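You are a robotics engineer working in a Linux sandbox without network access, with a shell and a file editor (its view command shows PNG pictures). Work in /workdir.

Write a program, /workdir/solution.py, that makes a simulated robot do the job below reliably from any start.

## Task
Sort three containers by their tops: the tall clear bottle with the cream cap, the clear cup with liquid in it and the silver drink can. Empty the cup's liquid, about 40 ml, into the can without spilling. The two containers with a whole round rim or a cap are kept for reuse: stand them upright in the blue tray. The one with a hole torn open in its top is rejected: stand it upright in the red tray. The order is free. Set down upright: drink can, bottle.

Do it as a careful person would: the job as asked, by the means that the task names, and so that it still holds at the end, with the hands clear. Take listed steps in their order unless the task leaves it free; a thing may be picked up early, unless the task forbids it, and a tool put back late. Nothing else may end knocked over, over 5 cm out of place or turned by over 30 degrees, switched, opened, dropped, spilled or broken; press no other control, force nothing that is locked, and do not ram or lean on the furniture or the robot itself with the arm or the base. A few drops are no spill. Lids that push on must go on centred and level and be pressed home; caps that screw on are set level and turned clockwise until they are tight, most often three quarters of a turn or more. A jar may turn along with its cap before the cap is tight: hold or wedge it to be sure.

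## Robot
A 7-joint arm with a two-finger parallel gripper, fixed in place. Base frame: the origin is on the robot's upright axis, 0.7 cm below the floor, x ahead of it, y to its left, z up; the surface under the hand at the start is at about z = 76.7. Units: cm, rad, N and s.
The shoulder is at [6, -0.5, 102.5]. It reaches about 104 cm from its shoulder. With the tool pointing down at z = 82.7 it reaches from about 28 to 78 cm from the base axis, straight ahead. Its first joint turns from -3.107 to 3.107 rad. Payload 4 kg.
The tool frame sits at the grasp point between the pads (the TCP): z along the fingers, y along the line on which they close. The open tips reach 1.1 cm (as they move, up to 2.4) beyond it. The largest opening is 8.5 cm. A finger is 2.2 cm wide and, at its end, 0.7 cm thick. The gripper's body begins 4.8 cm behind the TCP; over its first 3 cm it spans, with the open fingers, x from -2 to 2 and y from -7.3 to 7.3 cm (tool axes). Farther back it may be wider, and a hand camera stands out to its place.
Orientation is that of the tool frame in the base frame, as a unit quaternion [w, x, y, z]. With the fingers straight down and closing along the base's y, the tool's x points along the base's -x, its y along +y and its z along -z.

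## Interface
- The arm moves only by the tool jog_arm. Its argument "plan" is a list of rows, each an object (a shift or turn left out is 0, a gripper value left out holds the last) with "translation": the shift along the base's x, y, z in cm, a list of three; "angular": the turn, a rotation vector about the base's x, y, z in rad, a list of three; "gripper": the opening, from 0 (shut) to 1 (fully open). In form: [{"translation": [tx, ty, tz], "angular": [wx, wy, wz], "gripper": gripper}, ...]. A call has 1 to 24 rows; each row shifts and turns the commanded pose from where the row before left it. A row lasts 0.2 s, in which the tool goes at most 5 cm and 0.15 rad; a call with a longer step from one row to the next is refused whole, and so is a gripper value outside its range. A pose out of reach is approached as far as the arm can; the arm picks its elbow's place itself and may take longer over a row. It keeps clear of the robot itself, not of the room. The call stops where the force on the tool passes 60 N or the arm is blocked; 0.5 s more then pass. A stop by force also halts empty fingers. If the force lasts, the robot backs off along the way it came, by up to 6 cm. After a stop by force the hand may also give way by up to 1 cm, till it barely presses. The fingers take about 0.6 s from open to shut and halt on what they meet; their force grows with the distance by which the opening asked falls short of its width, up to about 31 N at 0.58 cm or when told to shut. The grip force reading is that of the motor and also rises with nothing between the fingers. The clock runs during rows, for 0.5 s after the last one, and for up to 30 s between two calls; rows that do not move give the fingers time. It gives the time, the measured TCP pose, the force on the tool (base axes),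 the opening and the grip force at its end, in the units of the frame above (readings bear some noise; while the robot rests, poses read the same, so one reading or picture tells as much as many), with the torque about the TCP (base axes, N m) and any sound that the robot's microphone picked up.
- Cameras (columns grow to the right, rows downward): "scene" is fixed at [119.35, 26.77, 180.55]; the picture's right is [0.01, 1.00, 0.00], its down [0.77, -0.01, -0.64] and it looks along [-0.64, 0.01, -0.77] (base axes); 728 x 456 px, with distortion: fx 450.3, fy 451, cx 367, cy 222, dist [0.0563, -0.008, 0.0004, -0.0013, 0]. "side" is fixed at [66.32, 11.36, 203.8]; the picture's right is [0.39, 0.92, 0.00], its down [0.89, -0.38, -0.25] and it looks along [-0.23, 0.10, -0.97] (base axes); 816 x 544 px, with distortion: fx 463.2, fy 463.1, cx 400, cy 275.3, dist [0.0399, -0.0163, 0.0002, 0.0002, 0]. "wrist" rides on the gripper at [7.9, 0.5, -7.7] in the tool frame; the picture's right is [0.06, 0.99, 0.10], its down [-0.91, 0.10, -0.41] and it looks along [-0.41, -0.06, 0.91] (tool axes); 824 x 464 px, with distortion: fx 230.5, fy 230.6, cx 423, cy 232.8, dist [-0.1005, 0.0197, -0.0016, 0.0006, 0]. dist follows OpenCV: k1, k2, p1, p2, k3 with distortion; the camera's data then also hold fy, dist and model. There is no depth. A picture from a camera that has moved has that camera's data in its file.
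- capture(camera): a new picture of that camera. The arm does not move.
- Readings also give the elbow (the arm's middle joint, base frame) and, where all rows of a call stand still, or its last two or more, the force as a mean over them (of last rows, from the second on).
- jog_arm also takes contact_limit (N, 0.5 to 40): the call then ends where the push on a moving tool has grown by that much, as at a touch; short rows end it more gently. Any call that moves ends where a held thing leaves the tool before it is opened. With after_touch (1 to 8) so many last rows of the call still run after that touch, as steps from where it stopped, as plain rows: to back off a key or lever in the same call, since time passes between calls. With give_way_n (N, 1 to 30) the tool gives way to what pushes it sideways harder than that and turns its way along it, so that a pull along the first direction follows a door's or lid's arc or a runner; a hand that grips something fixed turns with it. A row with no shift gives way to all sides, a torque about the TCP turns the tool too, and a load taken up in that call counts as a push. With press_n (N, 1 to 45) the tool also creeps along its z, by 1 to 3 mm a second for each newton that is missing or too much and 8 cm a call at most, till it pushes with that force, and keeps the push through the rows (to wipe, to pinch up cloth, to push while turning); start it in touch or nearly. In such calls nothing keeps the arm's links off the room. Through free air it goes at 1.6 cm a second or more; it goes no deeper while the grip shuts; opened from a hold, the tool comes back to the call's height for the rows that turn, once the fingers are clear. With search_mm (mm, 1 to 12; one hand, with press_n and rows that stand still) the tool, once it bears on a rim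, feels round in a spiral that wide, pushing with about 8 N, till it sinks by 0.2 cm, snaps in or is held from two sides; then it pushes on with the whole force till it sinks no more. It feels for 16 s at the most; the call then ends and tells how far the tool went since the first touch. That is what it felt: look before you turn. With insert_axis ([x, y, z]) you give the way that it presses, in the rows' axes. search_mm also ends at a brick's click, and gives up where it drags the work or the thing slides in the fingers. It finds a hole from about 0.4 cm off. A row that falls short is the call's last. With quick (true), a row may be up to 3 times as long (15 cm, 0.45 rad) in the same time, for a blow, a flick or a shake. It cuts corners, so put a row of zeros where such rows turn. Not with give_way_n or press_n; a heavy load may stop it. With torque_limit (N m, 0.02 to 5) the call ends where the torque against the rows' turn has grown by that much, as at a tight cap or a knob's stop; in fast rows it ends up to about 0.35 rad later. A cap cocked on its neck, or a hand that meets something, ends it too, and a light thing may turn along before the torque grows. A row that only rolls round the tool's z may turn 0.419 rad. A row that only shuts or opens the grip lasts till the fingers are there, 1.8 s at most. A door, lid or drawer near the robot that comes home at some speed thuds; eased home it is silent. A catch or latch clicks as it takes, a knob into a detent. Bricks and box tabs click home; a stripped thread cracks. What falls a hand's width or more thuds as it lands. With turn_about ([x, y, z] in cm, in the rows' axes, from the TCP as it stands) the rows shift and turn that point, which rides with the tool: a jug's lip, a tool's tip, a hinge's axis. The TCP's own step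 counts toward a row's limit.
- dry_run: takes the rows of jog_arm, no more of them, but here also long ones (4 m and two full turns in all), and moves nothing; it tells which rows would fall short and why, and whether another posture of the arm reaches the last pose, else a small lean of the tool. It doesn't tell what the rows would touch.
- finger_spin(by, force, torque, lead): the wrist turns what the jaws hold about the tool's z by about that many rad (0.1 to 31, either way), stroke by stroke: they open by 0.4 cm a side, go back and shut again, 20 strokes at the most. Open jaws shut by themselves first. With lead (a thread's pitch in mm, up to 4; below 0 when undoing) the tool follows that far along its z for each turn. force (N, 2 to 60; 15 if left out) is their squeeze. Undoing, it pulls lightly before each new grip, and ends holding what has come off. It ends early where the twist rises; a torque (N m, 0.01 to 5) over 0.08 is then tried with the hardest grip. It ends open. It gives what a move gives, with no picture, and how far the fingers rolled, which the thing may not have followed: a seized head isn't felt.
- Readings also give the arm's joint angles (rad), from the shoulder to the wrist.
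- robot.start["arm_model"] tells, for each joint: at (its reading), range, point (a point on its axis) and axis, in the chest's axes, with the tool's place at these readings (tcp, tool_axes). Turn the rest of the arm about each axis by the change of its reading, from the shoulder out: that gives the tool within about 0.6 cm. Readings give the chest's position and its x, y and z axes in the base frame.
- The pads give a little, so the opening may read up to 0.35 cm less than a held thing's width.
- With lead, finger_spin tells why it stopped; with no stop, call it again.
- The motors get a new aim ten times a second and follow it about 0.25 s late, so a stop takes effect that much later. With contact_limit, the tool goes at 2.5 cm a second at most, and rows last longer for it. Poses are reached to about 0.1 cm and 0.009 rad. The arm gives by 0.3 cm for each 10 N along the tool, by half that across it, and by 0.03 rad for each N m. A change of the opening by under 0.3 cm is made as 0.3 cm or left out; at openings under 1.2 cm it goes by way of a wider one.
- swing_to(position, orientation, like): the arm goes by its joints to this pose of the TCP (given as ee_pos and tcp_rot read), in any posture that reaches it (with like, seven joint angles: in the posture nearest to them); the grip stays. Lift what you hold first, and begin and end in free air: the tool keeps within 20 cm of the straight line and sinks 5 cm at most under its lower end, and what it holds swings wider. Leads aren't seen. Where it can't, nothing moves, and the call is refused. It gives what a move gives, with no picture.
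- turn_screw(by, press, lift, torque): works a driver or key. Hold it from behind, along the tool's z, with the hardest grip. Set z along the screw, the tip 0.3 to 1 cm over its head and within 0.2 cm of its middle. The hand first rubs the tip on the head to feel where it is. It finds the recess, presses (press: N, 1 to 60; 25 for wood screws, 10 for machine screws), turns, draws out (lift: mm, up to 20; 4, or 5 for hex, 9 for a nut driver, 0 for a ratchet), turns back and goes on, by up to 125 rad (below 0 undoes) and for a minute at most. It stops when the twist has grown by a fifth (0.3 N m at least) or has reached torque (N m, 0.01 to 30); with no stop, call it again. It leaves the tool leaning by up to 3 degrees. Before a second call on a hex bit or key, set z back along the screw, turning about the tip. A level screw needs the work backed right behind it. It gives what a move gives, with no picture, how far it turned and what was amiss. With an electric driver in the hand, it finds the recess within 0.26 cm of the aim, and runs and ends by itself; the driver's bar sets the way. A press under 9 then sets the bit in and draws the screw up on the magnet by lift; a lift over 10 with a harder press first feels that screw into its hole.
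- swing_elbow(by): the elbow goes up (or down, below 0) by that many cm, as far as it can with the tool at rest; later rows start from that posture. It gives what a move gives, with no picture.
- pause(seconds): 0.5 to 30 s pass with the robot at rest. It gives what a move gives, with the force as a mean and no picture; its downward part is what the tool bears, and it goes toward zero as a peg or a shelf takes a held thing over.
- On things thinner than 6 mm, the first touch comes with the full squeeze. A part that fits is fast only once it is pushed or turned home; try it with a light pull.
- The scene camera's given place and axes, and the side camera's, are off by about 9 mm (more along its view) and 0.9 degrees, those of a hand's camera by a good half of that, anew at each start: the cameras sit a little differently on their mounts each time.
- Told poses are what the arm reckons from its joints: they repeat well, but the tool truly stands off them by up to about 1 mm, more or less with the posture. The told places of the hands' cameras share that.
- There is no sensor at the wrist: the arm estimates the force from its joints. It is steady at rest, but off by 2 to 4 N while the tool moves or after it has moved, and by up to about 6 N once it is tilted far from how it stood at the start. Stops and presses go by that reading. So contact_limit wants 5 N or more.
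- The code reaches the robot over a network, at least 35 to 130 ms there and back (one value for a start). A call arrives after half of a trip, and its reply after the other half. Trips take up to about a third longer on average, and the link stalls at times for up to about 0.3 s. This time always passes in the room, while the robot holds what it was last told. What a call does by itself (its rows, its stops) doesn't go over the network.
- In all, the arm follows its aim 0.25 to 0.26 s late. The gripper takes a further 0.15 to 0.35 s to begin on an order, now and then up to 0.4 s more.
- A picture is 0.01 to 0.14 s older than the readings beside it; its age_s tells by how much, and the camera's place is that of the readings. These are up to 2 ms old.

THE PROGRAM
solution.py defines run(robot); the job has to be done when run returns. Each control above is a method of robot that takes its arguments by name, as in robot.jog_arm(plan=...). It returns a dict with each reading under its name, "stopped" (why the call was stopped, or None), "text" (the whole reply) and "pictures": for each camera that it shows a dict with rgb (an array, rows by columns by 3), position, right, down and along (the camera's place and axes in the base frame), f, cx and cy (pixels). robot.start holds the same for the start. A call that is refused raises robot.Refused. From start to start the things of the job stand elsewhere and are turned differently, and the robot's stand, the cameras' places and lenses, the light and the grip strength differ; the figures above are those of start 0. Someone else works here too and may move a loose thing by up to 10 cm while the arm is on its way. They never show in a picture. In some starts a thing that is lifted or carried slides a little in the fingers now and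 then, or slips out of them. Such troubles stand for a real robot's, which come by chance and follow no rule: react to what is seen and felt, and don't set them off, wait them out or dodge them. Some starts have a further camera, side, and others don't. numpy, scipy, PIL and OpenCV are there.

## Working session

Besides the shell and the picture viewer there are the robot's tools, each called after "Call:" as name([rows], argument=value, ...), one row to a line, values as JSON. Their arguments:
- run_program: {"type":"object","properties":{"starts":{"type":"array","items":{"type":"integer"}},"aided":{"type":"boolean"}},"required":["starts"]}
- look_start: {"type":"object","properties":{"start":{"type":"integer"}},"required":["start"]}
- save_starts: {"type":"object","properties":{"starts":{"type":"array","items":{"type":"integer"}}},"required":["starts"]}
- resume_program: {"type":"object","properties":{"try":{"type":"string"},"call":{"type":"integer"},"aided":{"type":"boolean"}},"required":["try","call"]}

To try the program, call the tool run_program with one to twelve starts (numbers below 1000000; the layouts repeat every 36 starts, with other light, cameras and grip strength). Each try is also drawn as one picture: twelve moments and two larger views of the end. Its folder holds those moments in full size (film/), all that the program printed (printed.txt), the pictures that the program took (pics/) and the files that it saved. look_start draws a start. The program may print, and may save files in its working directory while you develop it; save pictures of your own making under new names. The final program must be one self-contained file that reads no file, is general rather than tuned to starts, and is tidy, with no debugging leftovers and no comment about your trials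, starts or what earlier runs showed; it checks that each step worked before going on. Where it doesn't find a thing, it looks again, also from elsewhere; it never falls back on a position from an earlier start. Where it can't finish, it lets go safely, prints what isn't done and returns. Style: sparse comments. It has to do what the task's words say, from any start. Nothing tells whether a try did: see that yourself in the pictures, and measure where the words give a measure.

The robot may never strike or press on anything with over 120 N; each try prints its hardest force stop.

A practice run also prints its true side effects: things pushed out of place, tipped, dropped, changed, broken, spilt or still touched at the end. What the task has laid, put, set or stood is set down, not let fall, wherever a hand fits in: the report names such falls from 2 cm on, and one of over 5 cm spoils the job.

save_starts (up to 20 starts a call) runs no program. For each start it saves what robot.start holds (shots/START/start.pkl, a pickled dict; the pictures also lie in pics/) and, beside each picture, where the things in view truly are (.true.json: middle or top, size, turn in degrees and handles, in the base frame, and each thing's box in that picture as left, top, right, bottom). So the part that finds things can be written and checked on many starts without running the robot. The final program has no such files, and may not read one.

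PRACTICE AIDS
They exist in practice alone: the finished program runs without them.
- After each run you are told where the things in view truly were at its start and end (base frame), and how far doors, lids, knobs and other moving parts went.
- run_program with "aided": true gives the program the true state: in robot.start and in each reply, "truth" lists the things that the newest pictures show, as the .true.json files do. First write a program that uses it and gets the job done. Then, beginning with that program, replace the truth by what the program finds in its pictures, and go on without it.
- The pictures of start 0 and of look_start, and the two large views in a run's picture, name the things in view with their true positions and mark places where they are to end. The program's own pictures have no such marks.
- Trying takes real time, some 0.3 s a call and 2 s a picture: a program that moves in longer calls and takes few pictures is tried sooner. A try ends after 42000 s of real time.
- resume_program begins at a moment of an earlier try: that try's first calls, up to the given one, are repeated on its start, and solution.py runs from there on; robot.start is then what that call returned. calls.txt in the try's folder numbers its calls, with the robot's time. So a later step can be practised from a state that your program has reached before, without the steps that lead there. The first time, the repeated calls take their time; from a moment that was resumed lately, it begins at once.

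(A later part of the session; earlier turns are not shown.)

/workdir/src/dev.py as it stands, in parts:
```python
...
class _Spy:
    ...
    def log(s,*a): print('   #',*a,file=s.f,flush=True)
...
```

```bash
cd /workdir && for n in 21 29 135 2; do echo "== $n"; python3 - <<EOF
import re
g=None;o=[]
for l in open('runs/035_start$n/log.txt'):
    m=re.search(r' g ([\d.]+) ([\d.]+)',l)
    if m: g=m[1]
    if 'STOP' in l: o.append('STOP['+l.split('STOP')[1][1:50]+']')
    if '# pinch' in l: o.append(g+'/%.1f'%float(l.split('-> ')[1]))
    if 'capture approach can' in l: o.append('\n'+l.strip()[:70]+'\n')
    if 'spot_thing' in l and "'can" in l: o.append(l.split('->')[1].strip())
print(*o)
EOF
done 2>&1 | cut -c1-700; cat runs/035_start21/printed.txt
```

```text
== 21
[43.9, -5.93, 89.98] [43.84, -5.79, 89.98] STOP[stopped in row 15: the force on the tool changed ] 
121 capture approach can
 [43.73, -6.11, 89.98] 
124 capture approach can
 [43.81, -6.09, 89.98] 5.61/0.3 5.61/0.1 5.61/0.3 5.61/0.0 5.61/0.0 5.61/0.0 5.61/0.1 5.61/0.1 5.61/0.1 5.52/0.1 5.52/0.4 5.52/0.2 5.52/0.0 5.52/0.1 5.52/0.0 5.52/0.1 5.52/0.1 5.52/0.1 5.48/1.6 5.48/2.8 5.48/0.6 5.39/1.2 5.43/1.0 5.48/1.3 5.48/0.9 5.48/2.5 5.43/0.1 5.43/0.2 5.43/0.1 5.43/0.1 5.43/0.1 
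293 capture approach can
 [43.76, -6.17, 89.98] 
296 capture approach can
 [43.79, -6.14, 89.98] 5.63/0.1 5.63/0.0 5.63/0.0 5.63/0.0 5.63/0.1 5.63/0.1 5.63/0.0 5.63/0.0 5.63/0.0 5.52/0.0 5.52/0.0 5.52/0.0 5.52/0.1 5.52/0.2 5.52/0.1 5.52/0.0 5.52/0.0 5.52/0.2 5.43/0.1 5.43/0.1 5.48/0.8 5.48/2.8 5.48/0.9 5.43/1.3 5.43/0.1 5.48/1.4 5.48/1.0 5.48/1.8 [41.38, 49.44, 90.4] STOP[stopped in row 16: the force on the tool changed ]
== 29
[30.34, 4.66, 90.83] [30.39, 4.78, 90.83] STOP[stopped in row 19: the force on the tool changed ] 
122 capture approach can
 [30.55, 4.71, 90.83] 
125 capture approach can
 [30.33, 4.67, 90.83] 5.64/0.3 5.64/0.0 5.64/0.1 5.64/0.1 5.64/0.1 5.64/0.0 5.64/0.1 5.64/0.0 5.64/0.3 5.52/0.0 5.52/0.0 5.52/0.1 5.52/0.1 5.55/0.6 5.52/0.1 5.55/0.1 5.52/0.1 5.55/0.1 5.49/2.0 5.49/1.0 5.39/2.3 5.39/0.1 5.42/1.3 5.42/2.1 5.49/1.5 5.49/1.1 5.39/1.5 5.42/3.2 [31.77, 60.65, 91.21] STOP[stopped in row 17: the force on the tool changed ]
== 135
[44.86, -5.71, 91.44] [44.81, -5.68, 91.44] STOP[stopped in row 19: the force on the tool changed ] 
120 capture approach can
 [44.89, -5.86, 91.44] 
123 capture approach can
 [44.78, -5.66, 91.44] 5.63/0.2 5.63/0.1 5.63/0.1 5.63/0.2 5.63/0.0 5.63/0.4 5.63/0.1 5.63/0.1 5.63/0.1 5.52/0.2 5.52/0.0 5.52/0.3 5.52/0.1 5.52/0.4 5.52/0.3 5.52/0.1 5.52/0.3 5.52/0.2 5.44/0.5 5.44/0.9 5.47/1.6 5.47/5.0 5.47/1.8 5.44/0.1 5.47/0.4 5.47/0.8 5.47/1.2 5.47/4.7 [41.37, 64.35, 91.87] STOP[stopped in row 17: the force on the tool changed ]
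== 2
[36.19, 7.81, 91.51] [36.22, 7.89, 91.51] STOP[stopped in row 17: the force on the tool changed ] 
121 capture approach can
 [36.29, 7.65, 91.51] 
124 capture approach can
 [36.16, 7.64, 91.51] 5.64/0.1 5.64/0.4 5.64/0.1 5.64/0.3 5.64/0.2 5.64/0.0 5.64/0.2 5.64/0.3 5.64/0.4 5.51/0.2 5.51/0.2 5.51/0.1 5.51/0.3 5.51/0.0 5.51/0.1 5.51/0.2 5.51/0.0 5.51/0.3 5.44/0.1 5.44/1.2 5.47/1.3 5.47/1.0 5.41/2.6 5.41/0.0 5.44/0.9 5.44/1.6 5.47/2.2 5.47/1.0 5.44/3.6 STOP[stopped in row 24: the force on the tool changed ] [41.64, 43.46, 91.89] STOP[stopped in row 17: the force on the tool changed ]
```

```bash
cd /workdir && cat mk.sh && wc -l src/*.py && cat src/p3_job.py
```

```text
cat src/p0_head.py src/p1_kin.py src/p2_vis.py src/p2b_find.py src/p3_job.py > lib.py
if [ "$1" = final ]; then cp lib.py solution.py; else cat lib.py src/dev.py > solution.py; fi
  171 src/aided_job.py
   71 src/dev.py
   17 src/exp3.py
   42 src/exp_can.py
   39 src/exp_can2.py
   21 src/exp_head.py
   96 src/p0_head.py
  215 src/p1_kin.py
  130 src/p2_vis.py
  180 src/p2b_find.py
  480 src/p3_job.py
 1462 total


# ---------------------------------------------------------------- the job

# Camera places (bearing, distance from the shoulder, height over the bench) with the hand's turn and pitch.
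SURVEY = [(-90, 42, 50, 40, 70), (-70, 44, 36, 70, 30), (-50, 45, 50, -50, 90), (-15, 42, 34, 55, 62),
          (5, 52, 40, 0, 100), (25, 42, 52, -50, 60), (45, 45, 36, -75, 25), (65, 44, 48, 30, 80),
          (50, 68, 50, -25, 42), (22, 68, 48, 20, 42), (-6, 68, 50, -15, 42), (-34, 68, 48, 20, 42),
          (-62, 68, 50, -20, 42), (-90, 68, 48, 20, 42)]
LOOK_TILT, FULL_TILT = 38, 102


class Job:
    def __init__(self, robot):
        self.robot, self.arm = robot, Arm(robot)
        self.trays = blue, red = Tray("blue tray", (-1, 0.5, 0.5)), Tray("red tray", (1, -1, 0))
        self.cup = Thing("cup", blue, rings=((0, 3.47), (5.9, 2.75), (4.3, 2.97)), girth=3.5, height=6.05,
                         seat=(-0.45, 0, 2.15), width=6.85, pitches=(48, 40, 56))
        self.can = Thing("can", red, rings=((0, 2.6),), girth=2.9, height=14.6,
                         seat=(0.4, 0, 2.9), width=5.4, pitches=(58, 50, 66, 42), frail=True)
        self.bottle = Thing("bottle", blue, rings=((0, 1.61),), girth=3.4, height=18.05,
                            seat=(0, 0, 1.4), width=3.2, pitches=(45, 15, 25, 35, 55, 70))
        self.things = self.cup, self.can, self.bottle
        self.mount = np.zeros(6)
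        self.bench = 76.0
        self.surveys = 0
        self.hole = None
        self.emptied = False
        self.held = self.pitch = self.seat = self.opening = None

    # ------------------------------------------------------------ planning

    def others(self, *but):
        return [item for item in self.things + self.trays
                if item.top is not None and item is not self.held and item not in but]

    def crowding(self, poses, opening, *but):
        """A cost for how near the hand comes to anything; infinite where it might touch."""
        balls = hand_balls(opening)
        points = np.array([p + balls[:, :3] @ R.T for p, R in poses])
        gaps = [points[..., 2] - self.bench + 1,
                norm(points[..., :2] - SHOULDER[:2]) - 6 + np.maximum(0, points[..., 2] - SHOULDER[2] - 10)]
        for item in self.others(*but):
            aside = (np.abs(item.outside(points) + 0.25) - 0.3 if item in self.trays
                     else norm(points[..., :2] - item.top[:2]) - item.girth)
            gaps.append(np.hypot(np.maximum(aside, 0), np.maximum(points[..., 2] - item.top[2], 0)))
        gap = (np.min(gaps, 0) - balls[:, 3]).min()
        return np.inf if gap < 0.25 else 2 * max(0, 1 / gap - 0.5)

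    def carry_height(self, thing):
        tallest = max([self.bench + 14] + [item.top[2] for item in self.others(thing)])
        return tallest + 2.5 + thing.height - thing.seat[2]

    def drops(self, thing, top, back=0):
        """Stations that come from `back` behind and then straight down to hold the thing with its top at `top`."""
        seat, pitches = (self.seat, [self.pitch]) if self.held else (thing.seat, thing.pitches)
        found = []
        for pitch, turn in product(pitches, range(-130, 131, 10)):
            heading = bearing(top) + turn
            low = top - rot_z(np.radians(heading)) @ seat
            high = np.r_[low[:2], self.carry_height(thing)]
            way = [high - s * back * level(heading) for s in (1, 0.5)] + list(np.linspace(high, low, 9))
            poses = [(p, tool(heading, pitch)) for p in way]
            cost = self.crowding(poses, OPEN, thing) + (turn / 110) ** 4 + abs(pitch - thing.pitches[0]) / 30
            found += stations(poses, cost, heading, pitch)
        return found

    def places(self, thing):
        tray, found = thing.tray, []
        shared = sum(other.tray is tray for other in self.things) > 1
        for shift in (-4.6, 4.6) if shared else (0,):
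            top = tray.top + shift * level(tray.heading) + (thing.height - tray.depth) * UP
            if all(norm((other.top - top)[:2]) > other.girth + thing.girth + 0.4
                   for other in self.others(thing, *self.trays)):
                found += self.drops(thing, top, back=18)
        return found

    def pour_pose(self, heading, pitch, seat, tilt, gap=0.8):
        """The hand's pose with the cup's lip over the hole and its wall `gap` from the can."""
        can, cup, ahead = self.can, self.cup, level(heading)
        aim = 0.8 * self.hole - 0.35 * ahead
        inset = aim @ ahead + np.sqrt(can.girth ** 2 - norm(np.cross(aim, ahead)) ** 2)
        wall = np.radians(max(0, 84 - tilt))
        rise = min(inset * np.tan(wall) + gap / np.cos(wall), (cup.height + 1) * np.sin(wall) + gap)
        lip = rot_z(np.radians(heading)) @ rot_y(np.radians(tilt)) @ np.add(seat, [cup.radius, 0, 0])
        return can.top + aim + rise * UP - lip, tool(heading, pitch + tilt)

    def pours(self):
        cup, found = self.cup, []
        for pitch, turn in product([self.pitch] if self.held else cup.pitches, range(-150, 151, 10)):
            heading = bearing(self.can.top) + turn
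            behind = np.r_[(self.can.top - 13 * level(heading))[:2], self.carry_height(cup)]
            poses = [(behind, tool(heading, pitch))]
            poses += [self.pour_pose(heading, pitch, cup.seat, tilt) for tilt in np.linspace(10, FULL_TILT, 7)]
            far_hole = 1 + unit(self.hole) @ level(heading)
            found += stations(poses, self.crowding(poses, cup.width, cup) + 0.7 * far_hole, heading, pitch)
        return found

    def outlooks(self, item):
        """Stations with two places from which the camera sees the item."""
        far = norm((item.top - SHOULDER)[:2]) > 62
        pitch = self.pitch or (40 if far else 70)
        size = 12 if item in self.trays else 4
        backs = (size + 14, size + 6) if self.held else (8 if far else 2,)
        found = []
        for back, turn in product(backs, range(-120, 121, 20)):
            heading, poses = bearing(item.top) + turn, []
            for side in (-1, 1):
                R = tool(heading - 12 * side, pitch)
                p = item.top - back * level(heading) + 6 * side * level(heading + 90) + (18 + size) * UP - R @ CAMERA
                p[2] = self.carry_height(self.held) if self.held else max(p[2], self.bench + 24)
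                poses.append((p, R))
            found += stations(poses, self.crowding(poses, OPEN) + (back < backs[0]), heading, pitch)
        return found

    # ------------------------------------------------------------ moving

    def lose_hold(self):
        thing, self.held, self.pitch = self.held, None, None
        thing.top = np.r_[self.arm.p[:2], thing.top[2]]
        raise Trouble(f"the {thing.name} slipped out of the fingers")

    def check_hold(self):
        """Trouble if the fingers are empty; a light hold that has gone slack is tightened, once."""
        arm = self.arm
        if self.held is None:
            return
        if self.opening is None:
            if arm.squeeze < 2 and arm.feel() < 1:
                self.lose_hold()
        elif arm.squeeze < 0.7 and arm.feel() < 0.45:
            arm.grip(self.opening - 0.3)
            self.opening = None
            self.check_hold()
            self.see_seat(self.look())

    def go(self, move, *args, **options):
        """Make a move, and take it up again where it ended only because the load shifted."""
        for _ in range(3):
            there = move(*args, **options)
            slipped = self.arm.slipped
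            self.check_hold()
            if there:
                return
            if not slipped:
                break
        raise Trouble("the arm was stopped on its way")

    def enter(self, choices, *later):
        """Go to the best station among `choices`, with an eye to the stations that follow."""
        arm, laden = self.arm, self.held is not None
        for _ in range(10):
            ranked = rank(arm.joints, [choices, *later], laden) or rank(arm.joints, [choices], laden)
            if not ranked:
                break
            station = ranked[0]
            there = arm.swing(*station.poses[0], station.joints[0], self.pitch)
            blocked = arm.reading["stopped"] and not arm.slipped
            self.check_hold()
            if there and arm.reaches(station.poses[1:]):
                return station
            if blocked:
                break
            choices = [choice for choice in choices if choice is not station]
        raise Trouble("the arm found no way there")

    def rise(self):
        arm = self.arm
        if self.held:
            self.go(arm.move, np.r_[arm.p[:2], self.carry_height(self.held)], tool(heading_of(arm.R), self.pitch))
        else:
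            arm.move(np.r_[arm.p[:2], max(arm.p[2] + 3, self.bench + 27)])

    # ------------------------------------------------------------ looking

    def look(self):
        self.arm.rest()
        picture = self.robot.capture(camera="wrist")["pictures"]["wrist"]
        p, R = self.arm.measured()
        hidden = [np.r_[p + R @ ball[:3], ball[3] + 0.25]
                  for ball in hand_balls(self.arm.reading["grip_width"]) if ball[2] > -8]
        if self.held:
            turn = R @ tool(0, self.pitch).T
            hidden += [np.r_[p + turn @ ball[:3], ball[3]] for ball in self.held.balls(self.seat)]
        return View(picture, hidden, self.mount)

    def see_tray(self, tray, views, middle, reach):
        standing = [ball for thing in self.others(*self.trays) for ball in thing.balls(thing.top)]
        found = find_tray(tray, [replace(view, hidden=view.hidden + standing) for view in views], middle, reach)
        if found:
            tray.top, tray.heading, tray.half = found.top, found.heading, found.half
        return found is not None

    def see_seat(self, view):
        """Measure how the held thing sits in the fingers; gives the view in the axes of the upright hand."""
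        p, R = self.arm.measured()
        turn = tool(0, self.pitch) @ R.T
        upright = {key: turn @ view.picture[key] for key in ("right", "down", "along")}
        view = View({**view.picture, **upright, "position": turn @ (view.picture["position"] - p)}, [], self.mount)
        seat = find_seat(self.held, view, self.seat)
        if seat is None:
            raise Trouble(f"the {self.held.name} sits askew in the fingers")
        self.seat = seat
        return view

    def inspect(self, item):
        """Find a thing or tray anew around its last place; its place is None afterwards if it is not there."""
        station = self.enter(self.outlooks(item))
        views = [self.look()]
        self.go(self.arm.move, *station.poses[1])
        views.append(self.look())
        if item in self.trays:
            if not self.see_tray(item, views, item.top, 14):
                item.top = None
            return views
        before, item.top = item.top, None
        for top in sightings(item, views, np.r_[before[:2], self.bench], 14, 0.54):
            if abs(top[2] - before[2]) < 0.6:
                top = fit_ring(views, np.r_[top[:2], before[2]], item.radius, (0.001, 0.3))
            if item is self.can:
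                self.hole = find_hole(views, top)
            if item is not self.can or self.hole is not None or self.emptied:
                item.top = top
                break
        return views

    def look_for(self, item):
        self.inspect(item)
        if item.top is None:
            raise Trouble(f"the {item.name} is no longer where it stood")

    def recalibrate(self, views):
        """Correct the camera's mount, then find the trays and with them the bench's height."""
        self.mount = calibrate(views)
        views = [replace(view, mount=self.mount) for view in views]
        for tray in self.trays:
            if not self.see_tray(tray, views, np.array([30, 0, self.bench + tray.height]), 80):
                tray.top = None
        self.bench = np.mean([tray.top[2] - tray.height for tray in self.others(*self.things)] or self.bench)
        return views

    def survey(self):
        """Look over the whole bench, each time from other places, and find trays and containers."""
        twist = (0, 14, -14)[self.surveys]
        self.surveys += 1
        views = [self.look()]
        for way, out, height, turn, pitch in SURVEY:
            heading = way + twist + turn
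            R = tool(heading, pitch)
            p = np.r_[(SHOULDER + out * level(way + twist))[:2], self.bench + height] - R @ CAMERA
            with suppress(Trouble):
                self.enter(stations([(p, R)], 0, heading, pitch))
                views.append(self.look())
        for thing in self.things:
            thing.top = None
        views = self.recalibrate(views)
        close = []
        for thing in reversed(self.things):
            for top in sightings(thing, views, np.array([38, -5, self.bench]), 85, 0.38)[:3]:
                thing.top = top
                if self.outlooks(thing):
                    close += self.inspect(thing)
                else:
                    thing.top = None
                if thing.top is not None:
                    break
        views = self.recalibrate(views + close)
        for thing in self.others(*self.trays):
            thing.top = fit_top(thing, views, thing.top, self.bench)

    # ------------------------------------------------------------ handling

    def approach(self, thing):
        """Bring the open fingers round the thing, looking at it on the way down; None if it is not there."""
        arm = self.arm
        later = [self.pours()] if thing is self.cup and not self.emptied else []
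        station = self.enter(self.drops(thing, thing.top), *later, self.places(thing))
        offset = station.poses[-1][0] - thing.top
        for rise, step in ((thing.seat[2] + 3.5, 1.5), (0, 0.6)):
            top = spot_thing(thing, self.look(), thing.top, 1.2)
            if top is None or not arm.move(top + offset + rise * UP, step=step, contact_limit=10):
                arm.move(station.poses[0][0])
                return None
            thing.top = top
        return station

    def clasp(self, thing):
        arm = self.arm
        arm.grip(thing.width + 0.5, thing.width - 0.65)
        self.opening = None
        return arm.squeeze > 5 and abs(arm.reading["grip_width"] - thing.width) < 0.5

    def pinch(self, thing, station, turn, opening):
        """The squeeze on the thing at this opening, with the hand turned about it."""
        arm, heading = self.arm, station.heading + turn
        arm.grip(opening + 0.5)
        if not arm.move(thing.top - rot_z(np.radians(heading)) @ thing.seat, tool(heading, station.pitch)):
            return 0.0
        arm.grip(opening)
        return arm.feel()

    def ease_on(self, thing, station):
        """Feel for a frail thing's widest diameter and hold it lightly there; a millimetre more may crush it."""
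        fan, turns = np.linspace(-18, 18, 9), np.arange(-15, 16)
        weights = np.exp(-((turns[:, None] - fan) / 7) ** 2)
        for opening in thing.width + np.linspace(0.2, -0.3, 6):
            felt = [min(self.pinch(thing, station, turn, opening), 1) for turn in fan]
            firm = weights @ felt / weights.sum(1).max()
            if firm.max() > 0.35:
                self.opening = opening
                return any(self.pinch(thing, station, turns[firm.argmax()], opening) > least for least in (1.5, 1, 1, 0.6))
        return False

    def pick(self, thing):
        for _ in range(3):
            station = self.approach(thing)
            if station and (self.ease_on(thing, station) if thing.frail else self.clasp(thing)):
                self.held, self.pitch, self.seat = thing, station.pitch, np.array(thing.seat)
                self.go(self.arm.move, self.arm.p + 2 * UP, step=0.5)
                self.rise()
                return
            self.arm.grip(OPEN)
            self.rise()
            self.look_for(thing)
        raise Trouble(f"the {thing.name} could not be gripped")

    def tip(self, heading, tilt, rate, gap=0.8):
        """Tilt the cup about its lip to `tilt`, by `rate` degrees a row."""
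        arm = self.arm
        now = np.degrees(np.arctan2(-arm.R[2, 2], arm.R[:, 2] @ level(heading))) - self.pitch
        off = arm.p - self.pour_pose(heading, self.pitch, self.seat, now, gap)[0]
        poses = []
        for s in np.linspace(0, 1, int(max(abs(tilt - now) / rate, norm(off) / 0.4)) + 2)[1:]:
            p, R = self.pour_pose(heading, self.pitch, self.seat, now + s * (tilt - now), gap)
            poses.append((p + (1 - s) ** 2 * off, R))
        return arm.follow(poses)

    def line_up(self):
        """Bring the cup over the can, tilted just short of pouring; None if the can is not there."""
        station = self.enter(self.pours(), self.places(self.cup))
        for close in (False, True):
            view = self.look()
            self.see_seat(view)
            top = spot_thing(self.can, view, self.can.top, 1.5)
            if top is None:
                self.go(self.arm.move, *station.poses[0])
                return None
            self.can.top = top
            if not close:
                self.go(self.arm.move, *self.pour_pose(station.heading, self.pitch, self.seat, LOOK_TILT, 1.8), step=0.7)
        return station

    def pour(self):
        cup = self.cup
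        for _ in range(3):
            station = self.line_up()
            if station is None:
                self.look_for(self.can)
                continue
            self.go(self.tip, station.heading, 45, 1.5)
            self.go(self.tip, station.heading, 90, 1.95)
            self.go(self.tip, station.heading, FULL_TILT, 2.5)
            self.arm.rest(2)
            self.go(self.tip, station.heading, LOOK_TILT, 4, gap=1.8)
            self.go(self.arm.move, *station.poses[0])
            view = self.see_seat(self.look())
            if best_place(cup.rings[2:], [view], self.seat, 0.4)[0] < 0.58:
                self.emptied, cup.rings = True, cup.rings[:2]
                return
        raise Trouble("the cup could not be emptied into the can")

    def touch_down(self, low):
        """Lower the held thing towards the hand's place `low` until it bears on something; gives how far above."""
        arm = self.arm
        self.go(arm.move, low + 5 * UP, contact_limit=12)
        heights = np.r_[4.55:1.2:8j, 1:-0.4 if self.held.frail else -1.6:16j]
        if arm.follow([(low + z * UP, arm.R) for z in heights], contact_limit=6) and not self.held.frail:
            raise Trouble(f"the {self.held.name} met nothing to stand on")
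        return arm.p[2] - low[2]

    def release(self):
        thing, arm = self.held, self.arm
        arm.grip(thing.width + 0.6, OPEN)
        self.held = self.pitch = None
        self.rise()

    def stand(self, thing, top):
        """Let go of the thing and see whether it stands at `top`."""
        thing.top = top
        self.release()
        top = spot_thing(thing, self.look(), top, 2)
        if top is None:
            self.look_for(thing)
        else:
            thing.top = top

    def place(self, thing):
        tray, early = thing.tray, None
        for _ in range(5):
            before = tray.top + tray.half[0] * level(tray.heading), tray.top - tray.half[0] * level(tray.heading)
            station = self.enter(self.places(thing))
            view = self.look()
            if not self.see_tray(tray, [view], tray.top, 12):
                self.look_for(tray)
            ends = tray.top + tray.half[0] * level(tray.heading + np.array([0, 180]))
            if max(norm(ends - end).min() for end in before) > 0.9:
                continue
            low = station.poses[-1][0]
            self.go(self.arm.move, *station.poses[2])
            above = self.touch_down(low)
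            if above < 1.2 or (early is not None and above > early - 0.5):
                middle = low + rot_z(np.radians(station.heading)) @ self.seat
                return self.stand(thing, np.r_[middle[:2], tray.top[2] - tray.depth + thing.height])
            early = above
            self.rise()
        raise Trouble(f"the {thing.name} could not be stood in the {tray.name}")

    def let_go(self):
        """After trouble: stand a held thing where it came from, or else where the hand is, and clear the hand."""
        thing, arm = self.held, self.arm
        with suppress(Trouble):
            if thing:
                self.rise()
                station = self.enter(self.drops(thing, thing.top))
                self.touch_down(station.poses[-1][0])
                self.release()
        if self.held:
            arm.move(np.r_[arm.p[:2], self.bench + thing.height - self.seat[2] - 1], step=0.4, contact_limit=7)
            self.release()
        arm.grip(OPEN)
        self.rise()

    # ------------------------------------------------------------ the whole

    def is_sorted(self, thing):
        return (thing.top is not None and thing.tray.top is not None and (self.emptied or thing is not self.cup)
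                and thing.tray.outside(thing.top) < 1 - thing.girth)

    def sort(self, thing):
        pouring = thing is self.cup and not self.emptied
        for item in [thing, thing.tray] + [self.can] * pouring:
            if item.top is None:
                raise Trouble(f"the {item.name} was not found standing on the bench")
        self.pick(thing)
        if pouring:
            self.pour()
        self.place(thing)

    def check(self, thing):
        views = self.inspect(thing)
        self.see_tray(thing.tray, views, thing.tray.top, 12)

    def attempt(self, step, *args):
        try:
            step(*args)
        except (Trouble, self.robot.Refused) as trouble:
            print(f"Trouble: {trouble}.")
            self.let_go()

    def run(self):
        for _ in range(2):
            for thing, _ in product(self.things, range(3)):
                if len(self.others()) < 5 and self.surveys < 3:
                    self.attempt(self.survey)
                if not self.is_sorted(thing):
                    self.attempt(self.sort, thing)
            for thing in filter(self.is_sorted, reversed(self.things)):
                self.attempt(self.check, thing)
            if all(map(self.is_sorted, self.things)):
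                break
        self.rise()
        if not self.emptied:
            print("Not done: the cup has not been emptied into the can.")
        for thing in self.things:
            if not self.is_sorted(thing):
                print(f"Not done: the {thing.name} does not stand in the {thing.tray.name}.")


def run(robot):
    Job(robot).run()
```

```bash
cd /workdir && cat src/p0_head.py src/p1_kin.py
```

```text
"""Empty the cup into the can, then stand cup and bottle in the blue tray and the can in the red one.

Lengths are in cm; headings, pitches and tilts are in degrees.
"""
from contextlib import suppress
from dataclasses import dataclass, field, replace
from itertools import combinations, product

import cv2
import numpy as np
from scipy.optimize import least_squares
from scipy.sparse import coo_matrix
from scipy.sparse.csgraph import connected_components
from scipy.spatial.transform import Rotation

UP = np.array([0.0, 0.0, 1.0])


class Trouble(Exception):
    """A step did not work out."""


@dataclass(eq=False)
class Tray:
    """A tray, placed by the middle of its rim and the heading of its long side."""
    name: str
    colour: tuple  # weights of log red, green and blue that set it off
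    half: np.ndarray = field(default_factory=lambda: np.array([10.45, 7.2]))
    height: float = 4.0
    depth: float = 3.55
    top: np.ndarray = None
    heading: float = 0.0

    def outside(self, points):
        """Level distance beyond the rim; negative inside."""
        d = np.abs(((points - self.top) @ rot_z(np.radians(self.heading)))[..., :2]) - self.half
        return norm(np.maximum(d, 0)) + np.minimum(d.max(-1), 0)


@dataclass(eq=False)
class Thing:
    """An upright round container, placed by the middle of its top."""
    name: str
    tray: Tray
    rings: tuple  # (depth below the top, radius) of its round edges, the top first
    girth: float
    height: float
    seat: tuple  # its top when held: ahead of, beside and above the TCP
    width: float
    pitches: tuple  # of the fingers, the best first
    frail: bool = False
    top: np.ndarray = None

    @property
    def radius(self):
        return self.rings[0][1]

    def balls(self, top):
        return [np.r_[top - depth * UP, min(self.girth, self.radius + 0.4 * depth) + 0.2]
                for depth in np.arange(0.8, self.height - 2, 1.5)]


def norm(v):
    return np.linalg.norm(v, axis=-1)


def unit(v):
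    return v / np.maximum(norm(v), 1e-9)[..., None]


def wrap(degrees):
    return (degrees + 180) % 360 - 180


def level(heading):
    a = np.radians(heading)
    return np.stack([np.cos(a), np.sin(a), np.zeros_like(a)], -1)


def axis_turn(angle, i, j):
    m = np.zeros(np.shape(angle) + (3, 3))
    m[..., 3 - i - j, 3 - i - j] = 1
    m[..., i, i] = m[..., j, j] = np.cos(angle)
    m[..., j, i] = np.sin(angle)
    m[..., i, j] = -np.sin(angle)
    return m


def rot_z(angle):
    return axis_turn(angle, 0, 1)


def rot_y(angle):
    return axis_turn(angle, 2, 0)


# ---------------------------------------------------------------- the arm

SHOULDER = np.array([6.0, 0.0, 102.5])
UPPER_ARM, FOREARM, HAND = 42.08, 31.44, 30.95
JOINT_ENDS = np.array([3.054, 2.199, 3.054, 2.531, 3.054, 2.042, 3.054])
ELBOW_TWISTS = np.linspace(-1.05, 1.05, 15)
MAST = np.array([-7.0, 17.5])
CAMERA = np.array([7.9, 0.0, -7.8])
OPEN = 8.5
HALF_ROLL = np.diag([-1.0, -1.0, 1.0])


def bearing(p):
    return np.degrees(np.arctan2(p[1] - SHOULDER[1], p[0] - SHOULDER[0]))


def tool(heading, pitch):
    """Tool axes for fingers that point `pitch` below the level and close level, the camera on top."""
    return rot_z(np.radians(heading)) @ rot_y(np.radians(90.0 + pitch)) @ HALF_ROLL


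def heading_of(R):
    return np.degrees(np.arctan2(R[..., 0, 1], -R[..., 1, 1]))


def forward(q):
    upper = rot_z(q[..., 0]) @ rot_y(q[..., 1])
    fore = upper @ rot_z(-q[..., 2]) @ rot_y(q[..., 3])
    hand = fore @ rot_z(-q[..., 4]) @ rot_y(q[..., 5]) @ rot_z(-q[..., 6]) @ HALF_ROLL
    return SHOULDER + UPPER_ARM * upper[..., 2] + FOREARM * fore[..., 2] + HAND * hand[..., 2], hand


def postures(poses):
    """Joint angles and their strain for each pose, over the elbow twists and both bends of the wrist."""
    p, R = (np.array(x)[:, None] for x in zip(*poses))
    wrist = p - HAND * R[..., 2] - SHOULDER
    span, out = norm(wrist), np.maximum(norm(wrist[..., :2]), 1e-6)
    q4 = np.arccos(np.clip((span ** 2 - UPPER_ARM ** 2 - FOREARM ** 2) / (2 * UPPER_ARM * FOREARM), -1, 1))
    q3 = np.tile(ELBOW_TWISTS, 2)
    bend = np.repeat([1, -1], len(ELBOW_TWISTS))
    skew = np.arcsin(np.clip(FOREARM * np.sin(q4) * np.sin(q3) / out, -1, 1))
    q1 = np.arctan2(wrist[..., 1], wrist[..., 0]) + skew
    q2 = (np.arctan2(out * np.cos(skew), wrist[..., 2])
          - np.arctan2(FOREARM * np.sin(q4) * np.cos(q3), UPPER_ARM + FOREARM * np.cos(q4)))
    upper = rot_z(q1) @ rot_y(q2)
    m = np.swapaxes(upper @ rot_z(-q3) @ rot_y(q4), -1, -2) @ R @ HALF_ROLL
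    q5 = -np.arctan2(bend * m[..., 1, 2], bend * m[..., 0, 2])
    q6 = bend * np.arccos(np.clip(m[..., 2, 2], -1, 1))
    q7 = -np.arctan2(bend * m[..., 2, 1], -bend * m[..., 2, 0])
    q = np.stack(np.broadcast_arrays(q1, q2, q3, q4, q5, q6, q7), -1)

    margin = JOINT_ENDS - np.abs(q)
    margin[..., 3] = np.minimum(2 * margin[..., 3], q4 - 0.2)
    elbow = SHOULDER + UPPER_ARM * upper[..., 2]
    strain = (3 * (np.maximum(0, 1 - margin / 0.6) ** 2).sum(-1) + 0.5 * q3 ** 2
              + np.maximum(0, 1 - np.abs(q6) / 0.35) + np.maximum(0, 2 - out / 10))
    barred = (margin.min(-1) < 0.1) | (np.abs(skew) > 1.1) | (out < 10) | (elbow[..., 2] < SHOULDER[2] + 3)
    for share, room in ((0, 12), (0.5, 10), (1, 14)):
        barred |= norm((elbow + share * (SHOULDER + wrist - elbow))[..., :2] - MAST) < room
    return q, np.where(barred, np.inf, strain)


@dataclass(eq=False)
class Station:
    """Poses that the arm can run through in one posture."""
    poses: list
    joints: np.ndarray
    cost: float
    heading: float
    pitch: float


def stations(poses, cost, heading, pitch):
    if not np.isfinite(cost):
        return []
    q, strain = postures(poses)
    jump = np.abs(np.diff(q, axis=0)).max((0, 2), initial=0)
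    total = np.where(jump < 1.0, cost + strain.max(0) + jump, np.inf)
    best = total.reshape(-1, 5).argmin(1) + np.arange(0, len(total), 5)
    return [Station(poses, q[:, k], total[k], heading, pitch) for k in best if np.isfinite(total[k])]


def swing_cost(q0, q1, laden):
    cost = 0.15 * np.abs(q1 - q0).sum(-1)
    if not laden:
        return cost
    upright = forward(q0)[1][..., 2, :]
    cosine = np.min([(forward(q0 + s * (q1 - q0))[1][..., 2, :] * upright).sum(-1) for s in (0.25, 0.5, 0.75)], 0)
    lean = np.degrees(np.arccos(np.clip(cosine, -1, 1)))
    return np.where(lean < 30, cost + lean / 15, np.inf)


def rank(q, stages, laden):
    """The first stage's stations from which a held thing can go on through the later stages, best first."""
    if not all(stages):
        return []
    ahead = np.array([s.cost for s in stages[-1]])
    for here, there in zip(stages[-2::-1], stages[:0:-1]):
        entries, pitches = np.array([s.joints[0] for s in there]), np.array([s.pitch for s in there])
        ahead = np.array([s.cost + np.min(swing_cost(s.joints[0], entries[pitches == s.pitch], True)
                                          + ahead[pitches == s.pitch], initial=np.inf) for s in here])
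    ahead = ahead + swing_cost(q, np.array([s.joints[0] for s in stages[0]]), laden)
    return [stages[0][k] for k in np.argsort(ahead) if np.isfinite(ahead[k])]


def hand_balls(opening):
    """Balls (x, y, z, radius) in the tool frame that cover fingers, gripper, camera and wrist."""
    h = opening / 2
    finger = [(h + 0.35, z, 0.45) for z in (2.1 - 0.27 * h, 0.3, -0.7, -1.8)]
    finger += [(h + 1.0, -3.2, 1.0), (0.6 * h + 3.2, -5.0, 1.4), (0.4 * h + 4.1, -7.0, 1.5), (3.8, -9.0, 2.2)]
    balls = [(x, side * y, z, r) for y, z, r in finger for x in (-0.7, 0.7) for side in (-1, 1)]
    balls += [(x, y, -5.9, 1.1) for x in (-1, 1) for y in (-3, -1, 1, 3)]
    balls += [(0, 0, -12, 4.2), (0, 0, -17, 4.8), (0, 0, -22, 5), (0, 0, -27, 5.2), (0, 0, -32, 6),
              (7.9, 0, -8.7, 2.2), (5.5, 2.5, -18, 2.5), (5.5, -2.5, -18, 2.5)]
    return np.array(balls)


class Arm:
    """The robot's controls; keeps the commanded pose, on which the rows build."""

    def __init__(self, robot):
        self.robot = robot
        self.reading = robot.start
        self.p, self.R = self.measured()

    @property
    def joints(self):
        return np.array(self.reading["joint angles"])

    @property
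    def squeeze(self):
        return self.reading["grip_force"]

    @property
    def slipped(self):
        return "left the tool" in (self.reading["stopped"] or "")

    def measured(self):
        w, x, y, z = self.reading["tcp_rot"]
        return np.array(self.reading["ee_pos"], float), Rotation.from_quat([x, y, z, w]).as_matrix()

    def arrived(self, p, R):
        at, axes = self.measured()
        there = (not self.reading["stopped"] and norm(at - p) < 0.5
                 and Rotation.from_matrix(R @ axes.T).magnitude() < 0.04)
        self.p, self.R = (p, R) if there else (at, axes)
        return there

    def rows(self, poses):
        before = [(self.p, self.R)] + poses[:-1]
        return [{"translation": (p - p0).tolist(), "angular": Rotation.from_matrix(R @ R0.T).as_rotvec().tolist()}
                for (p0, R0), (p, R) in zip(before, poses)]

    def reaches(self, poses):
        return not poses or "fall short" not in self.robot.dry_run(plan=self.rows(poses))["text"]

    def follow(self, poses, **options):
        for k in range(0, len(poses), 24):
            part = poses[k:k + 24]
            self.reading = self.robot.jog_arm(plan=self.rows(part), **options)
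            if not self.arrived(*part[-1]):
                return False
        return True

    def line(self, p, R, step, arc=0.0):
        """Poses that ease in and out on the way to a pose, straight or bent by `arc` rad round the shoulder."""
        shift = SHOULDER + rot_z(-arc) @ (p - SHOULDER) - self.p
        turn = Rotation.from_matrix(rot_z(-arc) @ R @ self.R.T).as_rotvec()
        count = int(max((norm(shift) + 80 * abs(arc)) / step, (norm(turn) + abs(arc)) / 0.09)) + 2
        shares = (1 - np.cos(np.linspace(0, np.pi, count + 1)[1:])) / 2
        return [(SHOULDER + rot_z(s * arc) @ (self.p + s * shift - SHOULDER),
                 rot_z(s * arc) @ Rotation.from_rotvec(s * turn).as_matrix() @ self.R) for s in shares]

    def move(self, p, R=None, step=1.5, **options):
        return self.follow(self.line(p, self.R if R is None else R, step), **options)

    def sweep(self, p, R):
        poses = self.line(p, R, 2.8, np.radians(wrap(bearing(p) - bearing(self.p))))
        return self.reaches(poses[::-(len(poses) // 24 + 1)][::-1]) and self.follow(poses)

    def swing(self, p, R, q, pitch=None, splits=3):
        """Go by the joints, in legs short enough to hold the height and, with `pitch`, a held thing upright."""
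        shares = np.array([[0.25], [0.5], [0.75]])
        way, axes = forward(self.joints + shares * (q - self.joints))
        off = way - (self.p + shares * (p - self.p))
        leans = pitch is not None and (axes[:, 2] @ R[2]).min() < np.cos(np.radians(7))
        if splits and (leans or off[:, 2].min() < -1.5 or norm(off).max() > 12):
            via = way[1] - off[1, 2] * UP, axes[1] if pitch is None else tool(heading_of(axes[1]), pitch)
            (choices,), (strain,) = postures([via])
            gap = np.where(np.isfinite(strain), norm(choices - (self.joints + q) / 2), np.inf)
            if gap.min() < 1.2:
                return (self.swing(*via, choices[gap.argmin()], pitch, splits - 1)
                        and self.swing(p, R, q, pitch, splits - 1))
        x, y, z, w = Rotation.from_matrix(R).as_quat().tolist()
        try:
            self.reading = self.robot.swing_to(position=p.tolist(), orientation=[w, x, y, z], like=q.tolist())
        except self.robot.Refused:
            return self.sweep(p, R)
        return self.arrived(p, R)

    def grip(self, *openings):
        for opening in openings:
            self.reading = self.robot.jog_arm(plan=[{"gripper": float(opening) / OPEN}, {}, {}])

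    def rest(self, seconds=0.5):
        self.reading = self.robot.pause(seconds=seconds)

    def feel(self):
        """The squeeze as the mean of three readings."""
        total = self.squeeze
        for _ in range(2):
            self.rest()
            total += self.squeeze
        return total / 3
```

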